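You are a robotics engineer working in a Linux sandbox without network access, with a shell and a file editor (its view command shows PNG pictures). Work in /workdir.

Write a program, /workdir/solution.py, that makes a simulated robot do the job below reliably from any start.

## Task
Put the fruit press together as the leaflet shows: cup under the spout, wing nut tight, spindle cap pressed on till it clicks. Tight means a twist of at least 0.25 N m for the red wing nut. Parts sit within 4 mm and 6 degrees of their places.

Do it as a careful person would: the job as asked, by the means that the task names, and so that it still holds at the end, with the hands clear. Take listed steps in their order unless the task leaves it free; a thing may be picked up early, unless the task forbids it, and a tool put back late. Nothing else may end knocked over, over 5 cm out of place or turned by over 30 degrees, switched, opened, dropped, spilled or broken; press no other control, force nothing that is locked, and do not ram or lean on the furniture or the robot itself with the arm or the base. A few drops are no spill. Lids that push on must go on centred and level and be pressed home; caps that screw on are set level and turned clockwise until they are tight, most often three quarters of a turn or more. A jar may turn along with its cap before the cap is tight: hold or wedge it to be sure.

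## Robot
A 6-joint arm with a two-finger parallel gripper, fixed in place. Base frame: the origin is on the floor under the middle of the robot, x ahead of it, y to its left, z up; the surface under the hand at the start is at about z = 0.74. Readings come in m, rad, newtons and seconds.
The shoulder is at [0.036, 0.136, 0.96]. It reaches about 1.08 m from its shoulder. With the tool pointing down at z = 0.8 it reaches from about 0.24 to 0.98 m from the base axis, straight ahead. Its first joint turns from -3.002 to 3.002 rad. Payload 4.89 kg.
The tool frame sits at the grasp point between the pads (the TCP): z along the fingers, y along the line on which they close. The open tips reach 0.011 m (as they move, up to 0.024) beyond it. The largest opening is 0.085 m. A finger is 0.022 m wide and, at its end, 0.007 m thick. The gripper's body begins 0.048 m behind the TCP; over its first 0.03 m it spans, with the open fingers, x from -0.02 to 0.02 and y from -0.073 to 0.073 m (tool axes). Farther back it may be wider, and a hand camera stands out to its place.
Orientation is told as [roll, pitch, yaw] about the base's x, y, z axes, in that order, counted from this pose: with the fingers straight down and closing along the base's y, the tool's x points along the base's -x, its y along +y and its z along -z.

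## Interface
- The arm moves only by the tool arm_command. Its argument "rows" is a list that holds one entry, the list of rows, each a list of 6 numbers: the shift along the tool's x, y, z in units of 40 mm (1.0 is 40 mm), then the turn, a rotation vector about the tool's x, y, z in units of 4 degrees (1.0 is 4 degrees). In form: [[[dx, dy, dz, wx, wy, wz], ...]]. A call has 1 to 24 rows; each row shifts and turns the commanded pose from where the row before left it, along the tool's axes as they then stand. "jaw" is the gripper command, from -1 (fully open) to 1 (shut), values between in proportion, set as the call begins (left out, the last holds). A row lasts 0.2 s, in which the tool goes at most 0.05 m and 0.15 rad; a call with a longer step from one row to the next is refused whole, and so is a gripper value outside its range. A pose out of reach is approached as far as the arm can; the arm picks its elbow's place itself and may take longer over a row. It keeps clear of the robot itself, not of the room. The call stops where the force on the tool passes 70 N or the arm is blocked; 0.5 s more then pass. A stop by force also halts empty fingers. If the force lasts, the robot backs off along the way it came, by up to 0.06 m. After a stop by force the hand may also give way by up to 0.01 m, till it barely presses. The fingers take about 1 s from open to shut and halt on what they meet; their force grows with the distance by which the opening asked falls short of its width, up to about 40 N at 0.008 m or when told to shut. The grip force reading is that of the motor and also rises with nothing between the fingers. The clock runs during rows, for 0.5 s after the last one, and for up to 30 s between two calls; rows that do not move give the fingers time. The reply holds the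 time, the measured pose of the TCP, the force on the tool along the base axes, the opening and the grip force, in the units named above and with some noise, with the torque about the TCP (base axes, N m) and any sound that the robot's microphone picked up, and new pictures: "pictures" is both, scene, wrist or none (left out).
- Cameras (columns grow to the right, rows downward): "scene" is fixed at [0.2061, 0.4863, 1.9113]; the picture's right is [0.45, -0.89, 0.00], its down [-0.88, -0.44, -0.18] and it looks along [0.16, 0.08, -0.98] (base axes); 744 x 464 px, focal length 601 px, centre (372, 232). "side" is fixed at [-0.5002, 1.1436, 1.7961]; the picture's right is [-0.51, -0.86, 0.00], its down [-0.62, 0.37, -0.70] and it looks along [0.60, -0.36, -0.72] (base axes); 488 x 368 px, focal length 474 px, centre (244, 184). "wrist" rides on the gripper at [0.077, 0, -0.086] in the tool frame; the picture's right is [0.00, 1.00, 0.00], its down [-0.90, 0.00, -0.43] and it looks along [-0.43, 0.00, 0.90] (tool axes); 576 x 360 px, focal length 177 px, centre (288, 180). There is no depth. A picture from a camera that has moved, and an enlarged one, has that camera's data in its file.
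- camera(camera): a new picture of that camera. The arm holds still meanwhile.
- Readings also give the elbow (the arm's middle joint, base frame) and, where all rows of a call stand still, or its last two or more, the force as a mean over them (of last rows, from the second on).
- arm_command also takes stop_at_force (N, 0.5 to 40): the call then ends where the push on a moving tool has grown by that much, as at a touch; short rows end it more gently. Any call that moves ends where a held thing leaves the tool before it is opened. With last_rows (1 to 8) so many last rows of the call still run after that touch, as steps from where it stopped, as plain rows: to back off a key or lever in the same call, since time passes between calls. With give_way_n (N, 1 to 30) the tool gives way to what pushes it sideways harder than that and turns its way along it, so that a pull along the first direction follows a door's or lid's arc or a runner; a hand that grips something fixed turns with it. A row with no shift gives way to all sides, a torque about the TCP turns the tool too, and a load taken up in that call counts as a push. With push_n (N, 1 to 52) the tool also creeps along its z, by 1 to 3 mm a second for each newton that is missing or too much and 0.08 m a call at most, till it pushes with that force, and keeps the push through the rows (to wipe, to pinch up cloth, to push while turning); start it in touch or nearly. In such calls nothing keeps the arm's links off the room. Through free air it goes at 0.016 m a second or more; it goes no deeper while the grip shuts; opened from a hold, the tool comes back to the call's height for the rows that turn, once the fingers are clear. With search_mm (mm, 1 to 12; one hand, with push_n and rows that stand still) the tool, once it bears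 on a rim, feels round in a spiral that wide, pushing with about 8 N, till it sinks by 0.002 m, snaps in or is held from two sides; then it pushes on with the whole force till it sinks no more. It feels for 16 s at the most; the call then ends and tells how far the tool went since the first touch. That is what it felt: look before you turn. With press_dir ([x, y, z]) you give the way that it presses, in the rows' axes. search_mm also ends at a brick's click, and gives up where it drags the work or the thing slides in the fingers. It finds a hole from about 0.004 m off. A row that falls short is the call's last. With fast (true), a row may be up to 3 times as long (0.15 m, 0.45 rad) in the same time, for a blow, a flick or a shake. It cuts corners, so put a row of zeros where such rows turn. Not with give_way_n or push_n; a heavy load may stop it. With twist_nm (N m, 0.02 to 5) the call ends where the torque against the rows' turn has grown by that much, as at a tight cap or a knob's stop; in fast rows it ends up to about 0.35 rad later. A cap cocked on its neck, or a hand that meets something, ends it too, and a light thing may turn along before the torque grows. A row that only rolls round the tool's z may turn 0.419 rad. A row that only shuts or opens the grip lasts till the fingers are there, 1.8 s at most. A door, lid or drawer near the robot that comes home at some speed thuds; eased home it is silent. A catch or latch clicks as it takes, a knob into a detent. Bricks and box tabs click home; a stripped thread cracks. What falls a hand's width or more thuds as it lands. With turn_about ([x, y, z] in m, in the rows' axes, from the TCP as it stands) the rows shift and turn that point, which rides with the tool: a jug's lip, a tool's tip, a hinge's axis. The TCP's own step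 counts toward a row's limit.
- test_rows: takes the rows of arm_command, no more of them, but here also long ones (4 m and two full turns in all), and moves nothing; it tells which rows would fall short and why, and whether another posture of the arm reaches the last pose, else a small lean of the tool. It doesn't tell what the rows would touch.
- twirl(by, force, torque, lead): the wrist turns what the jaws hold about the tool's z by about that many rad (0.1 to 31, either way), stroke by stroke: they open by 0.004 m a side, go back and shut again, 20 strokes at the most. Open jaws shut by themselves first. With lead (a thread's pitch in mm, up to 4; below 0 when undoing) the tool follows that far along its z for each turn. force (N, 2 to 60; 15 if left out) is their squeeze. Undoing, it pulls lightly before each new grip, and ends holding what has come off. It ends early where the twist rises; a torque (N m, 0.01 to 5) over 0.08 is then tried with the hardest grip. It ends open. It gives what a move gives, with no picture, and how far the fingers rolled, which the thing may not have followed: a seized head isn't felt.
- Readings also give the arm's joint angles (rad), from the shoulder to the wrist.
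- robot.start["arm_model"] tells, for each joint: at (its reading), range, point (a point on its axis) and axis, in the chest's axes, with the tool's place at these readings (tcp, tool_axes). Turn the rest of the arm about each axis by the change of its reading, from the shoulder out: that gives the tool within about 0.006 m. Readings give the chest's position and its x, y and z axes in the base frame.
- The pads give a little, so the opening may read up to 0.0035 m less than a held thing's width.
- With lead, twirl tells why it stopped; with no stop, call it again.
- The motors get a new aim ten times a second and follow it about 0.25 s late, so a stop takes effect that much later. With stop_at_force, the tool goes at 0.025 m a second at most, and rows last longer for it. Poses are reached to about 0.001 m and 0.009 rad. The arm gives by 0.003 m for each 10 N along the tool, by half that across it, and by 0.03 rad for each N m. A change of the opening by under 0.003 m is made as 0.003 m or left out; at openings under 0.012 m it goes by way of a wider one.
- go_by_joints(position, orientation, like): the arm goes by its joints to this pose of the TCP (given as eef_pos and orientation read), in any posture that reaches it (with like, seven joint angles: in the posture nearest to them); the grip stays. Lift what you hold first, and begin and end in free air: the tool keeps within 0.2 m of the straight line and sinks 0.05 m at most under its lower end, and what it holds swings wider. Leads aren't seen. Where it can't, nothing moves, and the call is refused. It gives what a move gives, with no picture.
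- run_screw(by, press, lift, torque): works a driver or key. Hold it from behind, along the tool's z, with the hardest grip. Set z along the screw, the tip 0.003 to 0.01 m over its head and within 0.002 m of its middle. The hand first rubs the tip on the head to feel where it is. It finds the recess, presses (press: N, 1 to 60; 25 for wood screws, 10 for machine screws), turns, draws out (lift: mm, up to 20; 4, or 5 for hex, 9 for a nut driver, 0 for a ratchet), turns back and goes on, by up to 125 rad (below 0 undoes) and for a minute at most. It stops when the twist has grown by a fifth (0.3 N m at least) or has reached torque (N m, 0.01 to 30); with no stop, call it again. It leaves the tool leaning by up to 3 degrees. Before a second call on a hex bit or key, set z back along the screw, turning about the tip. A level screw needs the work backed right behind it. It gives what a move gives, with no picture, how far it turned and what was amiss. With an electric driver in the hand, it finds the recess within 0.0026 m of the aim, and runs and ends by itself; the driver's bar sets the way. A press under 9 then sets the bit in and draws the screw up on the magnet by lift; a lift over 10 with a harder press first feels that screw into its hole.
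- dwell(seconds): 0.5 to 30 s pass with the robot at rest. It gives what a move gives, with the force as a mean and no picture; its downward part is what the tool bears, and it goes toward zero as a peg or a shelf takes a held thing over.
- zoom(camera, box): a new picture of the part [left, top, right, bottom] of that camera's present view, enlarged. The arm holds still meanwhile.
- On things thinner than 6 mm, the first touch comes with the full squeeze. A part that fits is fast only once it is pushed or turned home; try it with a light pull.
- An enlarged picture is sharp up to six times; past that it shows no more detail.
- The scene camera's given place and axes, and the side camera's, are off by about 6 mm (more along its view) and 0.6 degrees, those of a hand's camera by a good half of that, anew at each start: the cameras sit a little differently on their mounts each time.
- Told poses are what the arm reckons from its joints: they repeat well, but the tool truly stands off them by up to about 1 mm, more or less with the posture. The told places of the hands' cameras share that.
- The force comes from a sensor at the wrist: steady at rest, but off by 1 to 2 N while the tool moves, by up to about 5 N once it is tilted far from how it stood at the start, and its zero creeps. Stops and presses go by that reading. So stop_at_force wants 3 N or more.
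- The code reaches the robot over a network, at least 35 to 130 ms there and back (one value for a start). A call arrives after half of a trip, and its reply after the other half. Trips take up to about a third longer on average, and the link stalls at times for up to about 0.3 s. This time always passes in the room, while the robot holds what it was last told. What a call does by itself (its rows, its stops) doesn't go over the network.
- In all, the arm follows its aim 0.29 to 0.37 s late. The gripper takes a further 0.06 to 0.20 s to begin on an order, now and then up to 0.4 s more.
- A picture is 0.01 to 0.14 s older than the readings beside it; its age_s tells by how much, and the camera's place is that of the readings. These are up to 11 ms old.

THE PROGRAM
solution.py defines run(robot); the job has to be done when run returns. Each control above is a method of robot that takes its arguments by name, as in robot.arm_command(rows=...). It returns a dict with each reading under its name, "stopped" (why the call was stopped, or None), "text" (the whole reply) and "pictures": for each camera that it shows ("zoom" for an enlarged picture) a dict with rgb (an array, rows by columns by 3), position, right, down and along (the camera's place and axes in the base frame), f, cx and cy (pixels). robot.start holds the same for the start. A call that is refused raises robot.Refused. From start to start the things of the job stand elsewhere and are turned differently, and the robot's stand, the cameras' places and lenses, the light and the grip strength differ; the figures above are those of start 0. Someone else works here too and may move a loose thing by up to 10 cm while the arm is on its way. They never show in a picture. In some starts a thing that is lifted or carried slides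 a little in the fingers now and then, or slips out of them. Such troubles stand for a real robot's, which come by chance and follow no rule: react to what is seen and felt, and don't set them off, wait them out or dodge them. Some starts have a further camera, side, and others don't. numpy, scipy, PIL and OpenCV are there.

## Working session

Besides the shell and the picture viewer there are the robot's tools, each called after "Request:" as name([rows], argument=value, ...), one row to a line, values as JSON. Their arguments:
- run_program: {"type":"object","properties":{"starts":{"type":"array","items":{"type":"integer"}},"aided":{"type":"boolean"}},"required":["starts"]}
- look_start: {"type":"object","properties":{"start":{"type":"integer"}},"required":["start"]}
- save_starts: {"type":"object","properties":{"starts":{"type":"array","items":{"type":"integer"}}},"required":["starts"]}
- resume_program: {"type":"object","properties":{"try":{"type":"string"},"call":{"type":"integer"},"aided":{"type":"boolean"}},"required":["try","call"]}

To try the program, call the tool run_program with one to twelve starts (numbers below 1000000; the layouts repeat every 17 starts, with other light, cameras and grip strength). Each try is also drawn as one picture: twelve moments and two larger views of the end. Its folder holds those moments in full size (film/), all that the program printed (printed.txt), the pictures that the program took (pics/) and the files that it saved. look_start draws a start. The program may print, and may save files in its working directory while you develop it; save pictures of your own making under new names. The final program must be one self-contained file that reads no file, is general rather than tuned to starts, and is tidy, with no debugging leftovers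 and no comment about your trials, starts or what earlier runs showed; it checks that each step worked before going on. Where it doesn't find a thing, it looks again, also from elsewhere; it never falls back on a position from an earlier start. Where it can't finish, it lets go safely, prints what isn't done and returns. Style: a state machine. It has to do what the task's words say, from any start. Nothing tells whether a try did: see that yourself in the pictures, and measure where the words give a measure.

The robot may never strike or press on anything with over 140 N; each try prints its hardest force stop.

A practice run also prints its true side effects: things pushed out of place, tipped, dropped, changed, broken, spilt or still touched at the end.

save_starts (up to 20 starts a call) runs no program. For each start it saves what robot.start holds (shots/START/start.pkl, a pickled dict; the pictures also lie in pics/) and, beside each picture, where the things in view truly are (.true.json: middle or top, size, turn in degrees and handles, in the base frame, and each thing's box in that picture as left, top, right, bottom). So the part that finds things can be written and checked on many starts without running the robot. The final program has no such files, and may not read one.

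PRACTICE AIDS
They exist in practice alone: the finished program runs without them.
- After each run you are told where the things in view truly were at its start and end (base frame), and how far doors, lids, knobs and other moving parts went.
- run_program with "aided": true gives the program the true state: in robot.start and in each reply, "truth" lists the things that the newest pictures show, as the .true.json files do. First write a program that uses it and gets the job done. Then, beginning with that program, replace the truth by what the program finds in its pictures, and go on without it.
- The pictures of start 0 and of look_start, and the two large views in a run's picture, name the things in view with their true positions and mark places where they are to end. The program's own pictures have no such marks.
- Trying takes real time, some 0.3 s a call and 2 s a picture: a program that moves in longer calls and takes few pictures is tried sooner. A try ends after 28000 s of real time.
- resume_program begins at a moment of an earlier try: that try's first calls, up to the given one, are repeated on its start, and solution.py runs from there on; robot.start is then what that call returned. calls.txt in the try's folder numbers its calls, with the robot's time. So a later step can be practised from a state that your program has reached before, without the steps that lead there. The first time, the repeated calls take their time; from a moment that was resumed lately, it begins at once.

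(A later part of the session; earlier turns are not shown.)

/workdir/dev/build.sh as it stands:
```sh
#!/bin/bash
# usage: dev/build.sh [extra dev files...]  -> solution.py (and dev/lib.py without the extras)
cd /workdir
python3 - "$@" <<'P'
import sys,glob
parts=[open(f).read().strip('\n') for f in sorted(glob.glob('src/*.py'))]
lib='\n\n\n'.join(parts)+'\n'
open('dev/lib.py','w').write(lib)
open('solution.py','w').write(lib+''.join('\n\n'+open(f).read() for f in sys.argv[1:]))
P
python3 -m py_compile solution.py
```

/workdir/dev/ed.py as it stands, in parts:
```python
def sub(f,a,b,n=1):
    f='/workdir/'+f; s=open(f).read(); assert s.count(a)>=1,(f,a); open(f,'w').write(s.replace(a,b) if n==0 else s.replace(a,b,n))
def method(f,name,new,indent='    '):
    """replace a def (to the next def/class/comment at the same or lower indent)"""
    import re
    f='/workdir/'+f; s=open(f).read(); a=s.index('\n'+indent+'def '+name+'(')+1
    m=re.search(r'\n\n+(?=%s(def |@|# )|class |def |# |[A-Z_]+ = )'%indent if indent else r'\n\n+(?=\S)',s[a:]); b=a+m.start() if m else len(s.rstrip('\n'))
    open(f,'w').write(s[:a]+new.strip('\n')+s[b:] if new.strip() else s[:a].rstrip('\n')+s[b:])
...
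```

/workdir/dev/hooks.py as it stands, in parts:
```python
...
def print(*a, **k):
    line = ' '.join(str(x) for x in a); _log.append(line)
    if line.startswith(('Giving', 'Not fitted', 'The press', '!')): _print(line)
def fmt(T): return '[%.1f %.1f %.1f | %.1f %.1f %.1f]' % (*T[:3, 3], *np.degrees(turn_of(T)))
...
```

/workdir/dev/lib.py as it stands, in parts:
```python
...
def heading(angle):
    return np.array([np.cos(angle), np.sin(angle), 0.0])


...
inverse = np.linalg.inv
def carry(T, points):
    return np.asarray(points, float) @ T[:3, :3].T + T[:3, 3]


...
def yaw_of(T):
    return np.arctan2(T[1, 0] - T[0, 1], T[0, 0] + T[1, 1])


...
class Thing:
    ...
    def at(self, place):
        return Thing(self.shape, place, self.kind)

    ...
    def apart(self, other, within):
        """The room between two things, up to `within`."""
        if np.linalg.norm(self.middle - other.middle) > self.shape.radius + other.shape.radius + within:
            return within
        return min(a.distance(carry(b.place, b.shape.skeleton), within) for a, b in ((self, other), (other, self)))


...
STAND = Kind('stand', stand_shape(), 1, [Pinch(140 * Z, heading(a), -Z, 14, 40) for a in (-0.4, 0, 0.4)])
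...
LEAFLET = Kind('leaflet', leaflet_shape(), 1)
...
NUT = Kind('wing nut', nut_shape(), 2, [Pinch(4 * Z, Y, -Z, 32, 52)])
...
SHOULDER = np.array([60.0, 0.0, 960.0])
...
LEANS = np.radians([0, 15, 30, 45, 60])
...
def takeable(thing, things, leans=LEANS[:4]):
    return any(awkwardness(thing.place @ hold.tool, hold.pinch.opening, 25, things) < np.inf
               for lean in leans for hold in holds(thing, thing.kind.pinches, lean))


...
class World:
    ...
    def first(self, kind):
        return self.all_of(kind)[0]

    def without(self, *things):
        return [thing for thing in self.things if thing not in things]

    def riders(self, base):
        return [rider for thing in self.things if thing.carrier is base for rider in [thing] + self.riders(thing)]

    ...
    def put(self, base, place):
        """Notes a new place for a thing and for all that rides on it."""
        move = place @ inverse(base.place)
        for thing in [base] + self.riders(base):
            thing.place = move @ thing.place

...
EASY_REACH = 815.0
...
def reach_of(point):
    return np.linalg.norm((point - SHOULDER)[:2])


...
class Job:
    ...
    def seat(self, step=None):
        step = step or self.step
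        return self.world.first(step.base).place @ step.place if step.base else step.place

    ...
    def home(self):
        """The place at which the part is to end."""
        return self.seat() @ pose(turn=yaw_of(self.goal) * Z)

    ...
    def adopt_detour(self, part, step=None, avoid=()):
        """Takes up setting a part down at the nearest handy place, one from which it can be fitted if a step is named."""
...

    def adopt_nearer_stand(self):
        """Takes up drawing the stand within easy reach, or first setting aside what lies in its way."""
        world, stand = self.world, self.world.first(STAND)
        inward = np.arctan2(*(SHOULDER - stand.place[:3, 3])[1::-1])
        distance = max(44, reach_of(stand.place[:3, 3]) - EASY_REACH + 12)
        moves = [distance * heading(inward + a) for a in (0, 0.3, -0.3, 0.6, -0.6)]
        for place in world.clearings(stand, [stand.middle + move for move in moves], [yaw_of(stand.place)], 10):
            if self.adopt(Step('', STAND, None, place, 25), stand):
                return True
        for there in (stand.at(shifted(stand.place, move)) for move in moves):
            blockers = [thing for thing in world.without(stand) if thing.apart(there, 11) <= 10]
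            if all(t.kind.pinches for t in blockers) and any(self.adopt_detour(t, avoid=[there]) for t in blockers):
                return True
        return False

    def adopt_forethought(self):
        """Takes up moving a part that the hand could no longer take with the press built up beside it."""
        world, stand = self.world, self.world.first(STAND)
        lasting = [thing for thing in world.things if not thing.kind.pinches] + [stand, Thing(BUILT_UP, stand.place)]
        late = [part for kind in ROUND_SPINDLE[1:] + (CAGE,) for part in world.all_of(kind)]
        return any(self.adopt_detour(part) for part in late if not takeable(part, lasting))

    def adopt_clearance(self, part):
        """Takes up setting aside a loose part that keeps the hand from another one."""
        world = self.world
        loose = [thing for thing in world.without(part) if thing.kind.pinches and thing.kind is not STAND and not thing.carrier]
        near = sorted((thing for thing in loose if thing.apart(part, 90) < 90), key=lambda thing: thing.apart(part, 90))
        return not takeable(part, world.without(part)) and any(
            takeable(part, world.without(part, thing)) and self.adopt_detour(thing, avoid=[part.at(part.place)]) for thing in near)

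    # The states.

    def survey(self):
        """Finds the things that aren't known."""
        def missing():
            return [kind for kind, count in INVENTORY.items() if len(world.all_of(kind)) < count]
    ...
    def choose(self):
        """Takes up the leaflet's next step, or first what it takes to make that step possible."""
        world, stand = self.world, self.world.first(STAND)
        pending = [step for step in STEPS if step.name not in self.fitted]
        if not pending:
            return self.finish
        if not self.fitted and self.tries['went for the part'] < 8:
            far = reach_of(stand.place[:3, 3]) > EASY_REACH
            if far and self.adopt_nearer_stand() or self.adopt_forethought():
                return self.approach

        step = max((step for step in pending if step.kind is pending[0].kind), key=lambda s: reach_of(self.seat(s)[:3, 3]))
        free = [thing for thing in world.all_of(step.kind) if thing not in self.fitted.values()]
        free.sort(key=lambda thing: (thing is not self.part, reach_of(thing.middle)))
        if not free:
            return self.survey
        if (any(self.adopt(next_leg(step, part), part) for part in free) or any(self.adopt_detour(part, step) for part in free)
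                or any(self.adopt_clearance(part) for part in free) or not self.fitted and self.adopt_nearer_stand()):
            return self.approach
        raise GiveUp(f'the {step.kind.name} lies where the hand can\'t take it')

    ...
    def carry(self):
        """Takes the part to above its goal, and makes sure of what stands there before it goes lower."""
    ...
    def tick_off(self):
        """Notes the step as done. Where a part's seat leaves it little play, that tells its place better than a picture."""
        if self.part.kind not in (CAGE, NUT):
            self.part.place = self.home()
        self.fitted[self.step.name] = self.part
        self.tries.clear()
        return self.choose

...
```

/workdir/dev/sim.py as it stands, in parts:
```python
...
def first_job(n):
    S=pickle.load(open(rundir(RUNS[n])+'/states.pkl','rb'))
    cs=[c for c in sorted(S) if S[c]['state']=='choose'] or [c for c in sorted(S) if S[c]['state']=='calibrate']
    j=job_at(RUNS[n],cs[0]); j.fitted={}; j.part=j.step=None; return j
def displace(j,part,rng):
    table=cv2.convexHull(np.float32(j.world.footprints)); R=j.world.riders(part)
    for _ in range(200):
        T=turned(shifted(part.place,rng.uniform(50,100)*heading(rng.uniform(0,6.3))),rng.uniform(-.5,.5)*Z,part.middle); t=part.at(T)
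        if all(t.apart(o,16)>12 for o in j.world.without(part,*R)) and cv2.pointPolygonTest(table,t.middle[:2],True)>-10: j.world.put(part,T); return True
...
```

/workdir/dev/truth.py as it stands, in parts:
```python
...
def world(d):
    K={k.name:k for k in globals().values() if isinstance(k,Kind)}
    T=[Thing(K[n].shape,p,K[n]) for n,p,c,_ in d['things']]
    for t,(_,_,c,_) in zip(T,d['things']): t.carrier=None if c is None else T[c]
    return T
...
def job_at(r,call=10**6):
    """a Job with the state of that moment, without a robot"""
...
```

```bash
cd /workdir; cat src/40_vision.py
```

```text
# ---------------------------------------------------------------- seeing

# Bounds on log(red / green), log(blue / green) and log(brightness), each counted from the room's grey.
COLOURS = {
    'red': ((0.6, -0.5, -2.5), (2.5, 0.25, 1)),
    'blue': ((-2, 0.15, -3.5), (-0.1, 2, 1)),
    'oak': ((0.17, -0.6, -1.8), (0.42, -0.26, 0.3)),
    'walnut': ((0.18, -0.33, -1.8), (0.55, -0.09, 0.1)),
    'pine': ((0.05, -0.4, -1), (0.21, -0.15, 0.7)),
    'white': ((-0.08, -0.16, 0.05), (0.1, 0.05, 2)),
    'ink': ((0.02, -0.6, -2), (2.5, -0.07, 0.15)),
    'iron': ((-0.12, -0.1, -1.6), (0.1, 0.14, -0.27)),
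    'black': ((-0.25, -0.3, -9), (0.25, 0.3, -1.1)),
}

# How far a thing may stand from where it is thought to be, along and about its pivot's axes, which three of
# these six ways are searched, and the offsets from which the search sets out.
Play = namedtuple('Play', 'spread ways starts', defaults=[[np.eye(4)]])
ON_TABLE = Play(np.array([15, 15, 0.01, 1e-4, 1e-4, 0.2]), [0, 1, 5])
SEATED = Play(np.array([1.5, 1.5, 0.01, 0.01, 0.01, 0.05]), [0, 1, 5])
THREADED = Play(np.array([0.5, 0.5, 5, 0.01, 0.01, 0.2]), [0, 2, 5],
                [flat(0, 0, up, i * np.pi / 16) for up in (-4, 0, 4) for i in range(-8, 8)])
ANY_WAY = Play(np.array([6, 6, 6, 0.08, 0.08, 0.15]), [0, 1, 2])
UPRIGHT = Play(np.array([3, 3, 0.01, 1e-4, 1e-4, 1e-4]), [0, 1, 5])
CAMERA_PLAY = np.array([4, 4, 4, 0.007, 0.007, 0.007])

Sighting = namedtuple('Sighting', 'mark thing')
LIKELY, SURE = 0.3, 0.5


def grey_of(picture):
    return np.median(np.log(picture['rgb'].reshape(-1, 3) + 6.0), axis=0)


def camera_pose(picture):
    axes = Rotation.from_matrix(np.c_[picture['right'], picture['down'], picture['along']])
    return pose(1000 * np.asarray(picture['position']), axes.as_rotvec())


def sample(image, pixels):
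    """The image's values at sub-pixel places of any array shape; 0 outside it."""
    rows = pixels.reshape(len(pixels), -1, 2).astype(np.float32)
    return cv2.remap(image, rows, None, cv2.INTER_LINEAR).reshape(pixels.shape[:-1] + image.shape[2:])


class View:
    """A picture, its camera, and the things such as the hand that stand in its way."""

    def __init__(self, picture, correction, grey, screens=()):
        self.place = camera_pose(picture) @ correction
        self.focal, self.centre = picture['f'], np.array([picture['cx'], picture['cy']]) - 0.5
        self.rgb, self.grey, self.screens = picture['rgb'].astype(np.float32), grey, list(screens)
        self.size = np.array(self.rgb.shape[1::-1])
        self.tint, self.memo = None, {}
        logs = cv2.GaussianBlur(np.log(self.rgb + 20), (0, 0), 0.9)
        self.slopes = cv2.Sobel(logs, -1, 1, 0, scale=0.1125), cv2.Sobel(logs, -1, 0, 1, scale=0.1125)

    @property
    def eye(self):
        return self.place[:3, 3]

    def project(self, points):
        local = carry(inverse(self.place), points)
        return local[..., :2] / np.maximum(local[..., 2:], 1.0) * self.focal + self.centre

    def rays(self, pixels):
        rays = np.c_[(pixels - self.centre) / self.focal, np.ones(len(pixels))] @ self.place[:3, :3].T
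        return rays / np.linalg.norm(rays, axis=1)[:, None]

    def shows(self, pixels):
        return ((pixels > 3) & (pixels < self.size - 4)).all(-1)

    def scale(self, thing):
        """Pixels to the mm at a thing."""
        return self.focal / np.linalg.norm(thing.middle - self.eye)

    def edges(self, blur):
        """Per pixel, the edges' direction there as cosine and sine of the doubled angle, times their clearness."""
        if blur not in self.memo:
            along_x, along_y = self.slopes
            doubled = np.dstack([(along_y ** 2 - along_x ** 2).sum(2), -2 * (along_x * along_y).sum(2)])
            doubled /= np.linalg.norm(doubled, axis=2, keepdims=True) + 0.05 ** 2
            self.memo[blur] = cv2.GaussianBlur(doubled, (0, 0), blur)
        return self.memo[blur]

    def tones(self):
        """Per pixel, the three numbers by which colours are told."""
        logs = np.log(cv2.GaussianBlur(self.rgb, (0, 0), 1) + 6) - self.grey
        return np.float32(logs @ np.array([[1, -1, 0], [0, -1, 1], [1 / 3, 1 / 3, 1 / 3]]).T)

    def colour(self, name, shade=0.0):
        """A mask of the pixels that have that colour, allowing for so much of shade or shine."""
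        if (name, shade) not in self.memo:
            low, high = np.array(COLOURS[name]) + [(0, 0, -shade), (0, 0, shade / 2)]
            self.memo[name, shade] = cv2.inRange(self.tones, low, high).astype(np.float32) / 255
        return self.memo[name, shade]

    def tinted(self, thing):
        """The view with only those edges that have the thing's hue on one side. In shade a hue may stray farther."""
        view, points = copy.copy(self), surface(self, thing)[0]
        if len(points):
            tone = np.median(sample(self.tones, self.project(points)), axis=0)
            leeway = max(0.5 * np.linalg.norm(tone[:2]), 0.15) * (1 + np.clip(tone[2] - self.tones[..., 2], 0, 1))
            apart = np.linalg.norm(self.tones[..., :2] - tone[:2], axis=2) / leeway
            view.tint = cv2.GaussianBlur(1 / (1 + apart ** 6), (0, 0), 1.5)
        return view

    def cover(self, things):
        """A mask of the pixels that these things and the screens fill."""
        mask = np.zeros(self.rgb.shape[:2], np.uint8)
        for thing in list(things) + self.screens:
            for corners in (carry(thing.place, solid) for solid in thing.shape.solids):
                if ((corners - self.eye) @ self.place[:3, 2]).min() > 10:
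                    cv2.fillConvexPoly(mask, cv2.convexHull(np.round(self.project(corners)).astype(np.int32)), 1)
        return mask

    def unhidden(self, points, others):
        """Which of the points lie in the picture with nothing in front of them."""
        free = self.shows(self.project(points))
        away = np.linalg.norm(points - self.eye, axis=1)
        rays = (points - self.eye) / away[:, None]
        for other in self.screens + list(others):
            to = other.middle - self.eye
            near = free & ((rays @ to) ** 2 > to @ to - other.shape.radius ** 2)
            if near.any():
                free[near] = other.cast(self.eye, rays[near])[0] > away[near] - 1.5
        return free


class Outline:
    """Points on those edges of a thing that a view shows, in the thing's own frame."""

    def __init__(self, view, thing, others=(), most=500, spacing=3):
        self.view, self.thing = view, thing
        shape, eye = thing.shape, carry(inverse(thing.place), view.eye)
        first, last = shape.corners[shape.edge_ends.T]
        facing = np.einsum('ekc,ec->ek', shape.edge_normals, eye - first) > 0
        sharp = shape.edge_normals.prod(1).sum(1) < 0.93
        edges = np.flatnonzero((facing[:, 0] != facing[:, 1]) | (sharp & facing.any(1)))
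        first, span = first[edges], (last - first)[edges]
        lengths = np.linalg.norm(np.cross(span, first - eye), axis=1) / ((first - eye) ** 2).sum(1) * view.focal
        ends = np.cumsum(lengths)
        marks = np.arange(1, ends[-1], max(spacing, ends[-1] / most / 4))
        k = np.searchsorted(ends, marks)
        points, span = first[k] + span[k] * (1 - (ends[k] - marks) / lengths[k])[:, None], span[k]

        # An edge is real, and not a seam between two solids, where depth or slope differs on its two sides.
        side = np.cross(points - eye, span)
        side *= 0.04 / np.linalg.norm(side, axis=1)[:, None]
        rays = np.vstack([points + side, points - side]) - eye
        away = np.linalg.norm(rays, axis=1)
        depth, normal, _ = shape.cast(eye, rays / away[:, None])
        behind, normal = (depth - away).reshape(2, -1), normal.reshape(2, -1, 3)
        real = (abs(behind.min(0)) < 0.6) & ((behind.max(0) > 2) | (normal.prod(0).sum(1) < 0.87))
        points, span = points[real], span[real]
        seen = view.unhidden(carry(thing.place, points), [other for other in others if other is not thing])
        self.points, self.tangents = points[seen], span[seen] / np.linalg.norm(span[seen], axis=1)[:, None]
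        self.seen = seen.sum() / max(len(seen), 1)

    def pixels(self):
        """Where the points lie in the picture, and the edges' normals there."""
        pixels = self.view.project(carry(self.thing.place, self.points))
        along = self.view.project(carry(self.thing.place, self.points + 0.01 * self.tangents)) - pixels
        return pixels, along[:, ::-1] * (-1, 1) / (np.linalg.norm(along, axis=1)[:, None] + 1e-12)

    def match(self, reach):
        """For each point: the picture's normal, how many pixels along it the real edge lies, and its weight."""
        pixels, normals = self.pixels()
        steps = np.arange(-2 * reach, 2 * reach + 0.1, 0.5)
        line = pixels[:, None] + steps[:, None] * normals[:, None]
        beside = 1.5 * normals[:, None, ::-1] * (-1, 1)
        slopes = [sum(sample(slope, line + k * beside) for k in (-1, 0, 1)) / 3 for slope in self.view.slopes]
        profile = np.linalg.norm(slopes[0] * normals[:, :1, None] + slopes[1] * normals[:, 1:, None], axis=-1)
        aligned = (profile ** 2 / (np.square(slopes).sum((0, 3)) + 1e-9))[:, 1:-1] ** 4
        left, here, right = profile[:, :-2], profile[:, 1:-1], profile[:, 2:]
        peak = (here >= left) * (here > right) * aligned
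        if self.view.tint is not None:
            peak *= np.maximum(*(sample(self.view.tint, line[:, 1:-1] + k * normals[:, None]) for k in (-3, 3)))
        merit = peak * here / (here + 0.08) * np.exp(-0.5 * (steps[1:-1] / reach) ** 2)
        best = np.arange(len(merit)), merit.argmax(1)
        left, here, right = left[best], here[best], right[best]
        offsets = steps[1:-1][best[1]] + 0.25 * ((left - right) / np.minimum(left - 2 * here + right, -1e-9)).clip(-1, 1)
        return normals, offsets, peak[best] * here ** 2 / (here ** 2 + 0.03 ** 2)

    def support(self):
        """The share of the outline under which the picture has an edge."""
        if len(self.points) < 8:
            return 0.0
        leeway = max(1.0, 0.5 * self.view.scale(self.thing))
        _, offsets, weights = self.match(leeway)
        return np.mean(np.exp(-(offsets / leeway) ** 4) * np.sqrt(weights))


def fit(things, views, others, play, reaches=(1.5, 1, 0.7, 0.5), camera_play=None):
    """Moves the things till their outlines lie on the views' edges, which are sought within each reach in turn.

    With camera_play the views' common camera moves too, and its move is returned."""
    def states():
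        return [thing.place @ thing.pivot for thing in things] + [camera]

    camera = np.eye(4)
    priors = states()
    spreads = np.concatenate([play.spread] * len(things) + [np.full(6, 1e-9) if camera_play is None else camera_play])
    for turn, reach in enumerate(reaches):
        if turn % 3 == 0:
            outlines = [(i, Outline(view, thing, others)) for i, thing in enumerate(things) for view in views]
        moved = [inverse(prior) @ now for prior, now in zip(priors, states())]
        normal = np.diag(spreads ** -2.0)
        pull = -np.concatenate([np.r_[T[:3, 3], turn_of(T)] for T in moved]) / spreads ** 2
        for i, outline in outlines:
            if len(outline.points) < 8:
                continue
            view, thing = outline.view, outline.thing
            pixels = np.clip(reach * view.scale(thing), 1.2, 30)
            across, offsets, weights = outline.match(pixels)
            weights *= (1 + (offsets / (0.7 * pixels)) ** 2) ** -2 / pixels ** 2
            relative = inverse(view.place) @ thing.place
            local = carry(relative, outline.points)
            rate = np.c_[across, -(across * local[:, :2]).sum(1) / local[:, 2]] * view.focal / local[:, 2:]
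            own = rate @ (relative @ thing.pivot)[:3, :3]
            levers = carry(inverse(thing.pivot), outline.points)
            slope = np.c_[own, np.cross(levers, own), -rate, -np.cross(local, rate)]
            index = np.r_[6 * i:6 * i + 6, -6:0]
            normal[np.ix_(index, index)] += slope.T @ (slope * weights[:, None])
            pull[index] += slope.T @ (weights * offsets)
        *steps, camera_step = [pose(s[:3], s[3:]) for s in np.linalg.solve(normal, pull).reshape(-1, 6)]
        for thing, step in zip(things, steps):
            thing.place = thing.place @ thing.pivot @ step @ inverse(thing.pivot)
        camera = camera @ camera_step
        for view in views:
            view.place = view.place @ camera_step
    return camera


def settle(thing, view, others, play, span):
    """Searches within a span, from coarse to fine, for the place at which the outline meets the most edges."""
    outline, spacing, scale = Outline(view, thing, others, most=200), span / 3, view.scale(thing)
    points = carry(inverse(thing.pivot), outline.points)
    grid = np.zeros((343, 6))
    grid[:, play.ways] = list(itertools.product(range(-3, 4), repeat=3))
    grid[:, 3:] /= max(40, np.linalg.norm(points, axis=1).max(initial=0))
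    while len(points) >= 8 and spacing > max(0.4, 0.4 / scale):
        steps = spacing * grid
        moved = points @ Rotation.from_rotvec(-steps[:, 3:]).as_matrix() + steps[:, None, :3]
        edges = sample(view.edges(np.ceil(spacing * scale) / 2), view.project(carry(thing.place @ thing.pivot, moved)))
        merit = -((edges @ (1, -1j)) * (outline.pixels()[1] @ (1, 1j)) ** 2).real.mean(1)
        best = steps[np.argmax(merit - 1e-4 * np.linalg.norm(grid, axis=1))]
        thing.place = thing.place @ thing.pivot @ pose(best[:3], best[3:]) @ inverse(thing.pivot)
        spacing /= 3


def surface(view, thing, others=(), most=60):
    """Points on the thing's visible surface, and the names of their colours."""
    corners = view.project(thing.corners).clip(0, view.size)
    pixels = np.stack(np.meshgrid(*np.linspace(corners.min(0), corners.max(0), most).T), -1).reshape(-1, 2)
    rays = view.rays(pixels)
    depth, _, solid = thing.cast(view.eye, rays)
    hit = (solid >= 0) & np.isin(thing.shape.colours[solid], list(COLOURS))
    points, names = view.eye + rays[hit] * depth[hit, None], thing.shape.colours[solid[hit]]
    seen = view.unhidden(points, [other for other in others if other is not thing])
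    return points[seen], names[seen]


def colour_share(view, thing, others=()):
    """The share of the thing's visible surface that has the right colour."""
    points, names = surface(view, thing, others, 30)
    right = [sample(view.colour(name, 0.5), view.project(points[names == name])).sum() for name in set(names)]
    return sum(right) / max(len(points), 1)


def marks_from_above(thing, step):
    """What the thing shows from straight above: per channel, points about its middle and their values."""
    size = int(2 * thing.shape.radius / step) + 4
    above = dict(position=(thing.middle + 1e4 * Z) / 1000, right=X, down=-Y, along=-Z, f=1e4 / step,
                 cx=size / 2 + 4, cy=size / 2 + 4, rgb=np.zeros((size + 8, size + 8, 3)))
    view = View(above, np.eye(4), 0)
    points, names = surface(view, thing)
    marks = {name: (points[names == name], np.ones((names == name).sum()) / (names == name).sum() / len(set(names))) for name in set(names)}
    outline = Outline(view, thing, spacing=0.7)
    along = outline.tangents @ thing.place[:3, :3].T @ (1, 1j, 0)
    marks['edge'] = carry(thing.place, outline.points), along ** 2 / len(along)
    return {name: (points - thing.middle * (1, 1, 0), values) for name, (points, values) in marks.items()}


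def guesses(view, thing, known, area, step, count):
    """The places in an area (centre, radius) where the view's colours and edges best resemble the thing's."""
    half = int(thing.shape.radius / step) + 2
    cells = int(area[1] / step) + half
    offsets = np.arange(-cells, cells + 1) * step
    ground = np.stack(np.meshgrid(area[0][0] + offsets, area[0][1] + offsets, [0]), -1)[:, :, 0]
    unexplained = 1 - view.cover(known)
    blur = step * view.focal / np.linalg.norm(view.eye - (*area[0][:2], TABLE)) / 2

    def plan(name, height):
        pixels = view.project(ground + height * Z)
        if name != 'edge':
            image = sample(view.colour(name) * unexplained, pixels)
            return image - 0.8 * cv2.GaussianBlur(image, (0, 0), half / 3)
        edges = sample(view.edges(blur) * unexplained[..., None], pixels) @ (1, 1j)
        x_axis = np.gradient(pixels, axis=1) @ (1, 1j)
        return max(1, blur) * edges * np.exp(-2j * np.angle(x_axis))

    turns = thing.kind.turns if tilt_of(thing.place) < 0.3 else 1
    yaws = wrap(np.arange(0, 40, turns or 40) * np.pi / 20) / (turns or 1)
    if thing.kind is LEAFLET:
        yaws = np.arctan2(area[0][1], area[0][0]) + np.linspace(-0.9, 0.9, 29)
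    merit = np.zeros((len(yaws),) + ground.shape[:2], np.float32)
    for name, (points, values) in marks_from_above(thing, step).items():
        levels = np.round(points[:, 2] / (4 * step))
        for level in set(levels):
            image, layer = plan(name, points[levels == level, 2].mean()), levels == level
            for i, yaw in enumerate(yaws):
                column, row, _ = np.round(carry(flat(0, 0, 0, yaw), points[layer]) / step + half).astype(int).T
                kernel = np.zeros((2 * half + 1,) * 2, complex)
                np.add.at(kernel, (row, column), values[layer] * np.exp(2j * yaw * (name == 'edge')))
                merit[i] += cv2.filter2D(np.float32(image.real), -1, kernel.real)
                if name == 'edge':
                    merit[i] -= cv2.filter2D(np.float32(image.imag), -1, kernel.imag)

    merit *= np.hypot(*np.meshgrid(offsets, offsets)) < area[1]
    found = []
    while len(found) < count and merit.max() > 0.15:
        i, row, column = np.unravel_index(merit.argmax(), merit.shape)
        found.append(flat(*ground[row, column, :2], 0, yaws[i]) @ shifted(thing.place, -thing.middle * (1, 1, 0)))
        apart = abs(np.arange(len(yaws)) - i)
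        merit[np.ix_(np.minimum(apart, len(yaws) - apart) <= len(yaws) // 8,
                     abs(offsets - offsets[row]) < half * step / 2, abs(offsets - offsets[column]) < half * step / 2)] = 0
    return found


def likeness(view, thing, others):
    """From 0 to 1, how well the view bears out that the thing is at its place."""
    outline = Outline(view, thing, others)
    return outline.support() * np.sqrt(colour_share(view, thing, others)) * min(1, 2 * outline.seen)


def refined(view, thing, others, play, span):
    """A copy of the thing, fitted to the view within a span of its place, with its likeness."""
    trial = copy.copy(thing)
    settle(trial, view, others, play, span)
    fit([trial], [view], others, play)
    if not thing.kind.turns:
        trial.place = trial.place @ flat(0, 0, 0, -yaw_of(inverse(thing.place) @ trial.place))
    return Sighting(likeness(view, trial, others), trial)


def in_hand(view, part, tool, opening):
    """The likeliest sighting of a held part, which may have slid down between the pads or turned on them."""
    def sighting(place, reaches):
        held = Thing(crosswise, place)
        held.pivot = inverse(part.place) @ pads
        fit([held], [view], (), Play(np.array([creep, 0.3, 3, sway, 0.06, sway]), []), reaches)
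        mark = Outline(view, held).support() * sample(view.tint, view.project(carry(held.place, face))).mean() ** 2
        slide = held.place @ held.pivot
        doubt = np.linalg.norm((slide - pads)[:3, 3] * (0.025, 0.025, 0.005)) + 0.5 * gap(pads, slide)[1]
        return Sighting(mark - doubt, part.at(held.place))

    view, face = view.tinted(part), carry(inverse(part.place), surface(view, part)[0])
    pads, across = tool @ pose((fingertip(opening) - 8) * Z), part.place[:3, :3].T @ tool[:3, 1]
    crosswise, sway = part.shape.with_edges_along(across), np.ptp(part.shape.corners @ across) / 4000
    creep = 0.6 if part.kind is BLOCK else 2
    turns = [turn * Y for turn in (0, -0.04, 0.04, -0.08, 0.08)] + [sway * way for way in (X, -X, Z, -Z) if sway > 0.02]
    starts = [shifted(pads @ pose(turn=turn) @ inverse(pads) @ part.place, -down * Z) for down in (0, 3, 6, 9) for turn in turns]
    best = likeliest([sighting(place, (2.5, 2, 1.5, 1, 0.7, 0.5)) for place in starts])
    return likeliest([best, sighting(best.thing.place, (4, 3, 2, 1.5, 1, 0.7, 0.5))])


def let_down(view, part, others, play, height):
    """The likeliest sighting of a part that was let go at its place, but may be caught up to so high, or aslant."""
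    seated = likeliest([refined(view, part, others, play, 0)]
                       + [refined(view, part.at(part.place @ start), others, play, 4) for start in play.starts])
    if not height:
        return seated
    starts = [pose(up * Z, 0.09 * way) for up in np.arange(2, height, 5) for way in (0 * X, X, -X, Y, -Y)]
    mark, caught = likeliest([refined(view, part.at(part.place @ start), others, ANY_WAY, 4) for start in starts])
    offset = inverse(part.place) @ caught.place
    return Sighting(mark, caught) if mark > seated.mark + 0.17 and (offset[2, 3] > 3.5 or tilt_of(offset) > 0.06) else seated


def detect(view, thing, known, area, count=5):
    """Sightings of a resting thing wherever in the area the view may show it."""
    step = max(2.0, thing.shape.radius / 25)
    return [refined(view, thing.at(place), known, ON_TABLE, max(1.5 * step, 0.08 * thing.shape.radius))
            for place in guesses(view, thing, known, area, step, count)]


def likeliest(sightings):
    return max(sightings, key=lambda sighting: sighting.mark)
```

```bash
cd /workdir/dev; cat > _t.py <<'E'
from sim import *
j=job_at('026_start120',27); 
for i in range(4):
    s=j.choose(); print(s.__name__, j.step.name, j.step.kind.name, reach_of(j.seat()[:3,3])); j.world.put(j.part,j.home()); j.part.carrier=j.step.base and j.world.first(j.step.base)
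    if j.step.name: j.tick_off()
j=first_job(2); rng=np.random.default_rng(203); w=j.world
victim=rng.choice([t for t in w.things if t.carrier is None and t.kind is not LEAFLET]); st=w.first(STAND)
j.choose(); displace(j,st,rng)
nut=w.first(NUT)
print('stand',fmt(st.place) if 'fmt' in globals() else st.place[:3,3], yaw_of(st.place), 'nut', nut.place[:3,3], yaw_of(nut.place), nut.apart(st,100))
print('in stand frame',carry(inverse(st.place),nut.place[:3,3]), np.degrees(yaw_of(inverse(st.place)@nut.place)))
print(takeable(nut,w.without(nut)), takeable(nut,w.without(nut),LEANS), takeable(nut,[st]))
for t in w.without(nut): 
    if t.apart(nut,90)<90: print(t.kind.name,t.apart(nut,90))
print(j.adopt_detour(nut))
E
python3 _t.py
```

```text
approach  stand 763.635761861386
approach cup cup 886.0627158368088
approach pan pan 763.6357618613862
approach cage cage 763.6357618613862
stand [446.78 663.17 740.  ] -0.9490802158620719 nut [519.41 746.01 740.  ] -1.143351018546262 19.06737336778237
in stand frame [-25.03 107.29   0.  ] -11.130897076424029
False False False
stand 19.06737336778237
leaflet 77.89474688713179
False
```

```bash
cd /workdir/dev; cat ed.py; cat > _e.py <<'E'
from ed import *
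sub(J,'''    def adopt_nearer_stand(self):
        """Takes up drawing the stand within easy reach, or first setting aside what lies in its way."""
        world, stand = self.world, self.world.first(STAND)
        inward = np.arctan2(*(SHOULDER - stand.place[:3, 3])[1::-1])
        distance = max(44, reach_of(stand.place[:3, 3]) - EASY_REACH + 12)
        moves = [distance * heading(inward + a) for a in (0, 0.3, -0.3, 0.6, -0.6)]
''','''    def adopt_stand_shift(self, way=None):
        """Takes up dragging the stand that way, else within easy reach, or first setting aside what lies in its path."""
        world, stand = self.world, self.world.first(STAND)
        way = SHOULDER - stand.place[:3, 3] if way is None else way
        distance = max(44, reach_of(stand.place[:3, 3]) - EASY_REACH + 12)
        moves = [distance * heading(np.arctan2(way[1], way[0]) + a) for a in (0, 0.3, -0.3, 0.6, -0.6)]
''')
sub(J,'far and self.adopt_nearer_stand()','far and self.adopt_stand_shift()')
sub(J,'not self.fitted and self.adopt_nearer_stand()','not self.fitted and self.adopt_stand_shift()')
sub(J,'''        return any(self.adopt_detour(part) for part in late if not takeable(part, lasting))''','''        return any(self.adopt_detour(part) or self.adopt_clearance(part) for part in late if not takeable(part, lasting))''')
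method(J,'adopt_clearance','''    def adopt_clearance(self, part):
        """Takes up moving a loose thing that keeps the hand from a part."""
        def adopt_move(thing):
            if thing.kind is STAND:
                return self.adopt_stand_shift(thing.middle - part.middle)
            return self.adopt_detour(thing, avoid=[part.at(part.place)])

        world = self.world
        loose = [thing for thing in world.without(part) if thing.kind.pinches and not (thing.carrier or world.riders(thing))]
        near = sorted((thing for thing in loose if thing.apart(part, 90) < 90), key=lambda thing: thing.apart(part, 90))
        return not takeable(part, world.without(part)) and any(
            takeable(part, world.without(part, thing)) and adopt_move(thing) for thing in near)
''')
E
python3 _e.py; cd ..; dev/build.sh dev/hooks.py; cd dev; STAND=1 python3 sim.py '[2]' '[3]'; (STAND=1 timeout 500 python3 sim.py 'range(17)' '[4,5,6,7]') > /tmp/simA.txt 2>&1 & (cd /workdir/dev; timeout 500 python3 sim.py 'range(17)' '[None,1,2,3]') > /tmp/simB.txt 2>&1; wait; cat /tmp/simA.txt /tmp/simB.txt | grep -v ' ok cpu' | cut -c1-220; wc -l /tmp/sim?.txt; grep -h '~stand.*~stand' /tmp/sim?.txt | cut -c1-200
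```

```text
def sub(f,a,b,n=1):
    f='/workdir/'+f; s=open(f).read(); assert s.count(a)>=1,(f,a); open(f,'w').write(s.replace(a,b) if n==0 else s.replace(a,b,n))
def method(f,name,new,indent='    '):
    """replace a def (to the next def/class/comment at the same or lower indent)"""
    import re
    f='/workdir/'+f; s=open(f).read(); a=s.index('\n'+indent+'def '+name+'(')+1
    m=re.search(r'\n\n+(?=%s(def |@|# )|class |def |# |[A-Z_]+ = )'%indent if indent else r'\n\n+(?=\S)',s[a:]); b=a+m.start() if m else len(s.rstrip('\n'))
    open(f,'w').write(s[:a]+new.strip('\n')+s[b:] if new.strip() else s[:a].rstrip('\n')+s[b:])
G,M,R,V,P,A,W,J=['src/%s.py'%n for n in '10_geometry 20_models 30_robot_model 40_vision 50_planning 60_arm 65_world 70_job'.split()]
2 203 *stand@752* ~stand(25/25) ok cpu4
  68 /tmp/simA.txt
  68 /tmp/simB.txt
 136 total
```

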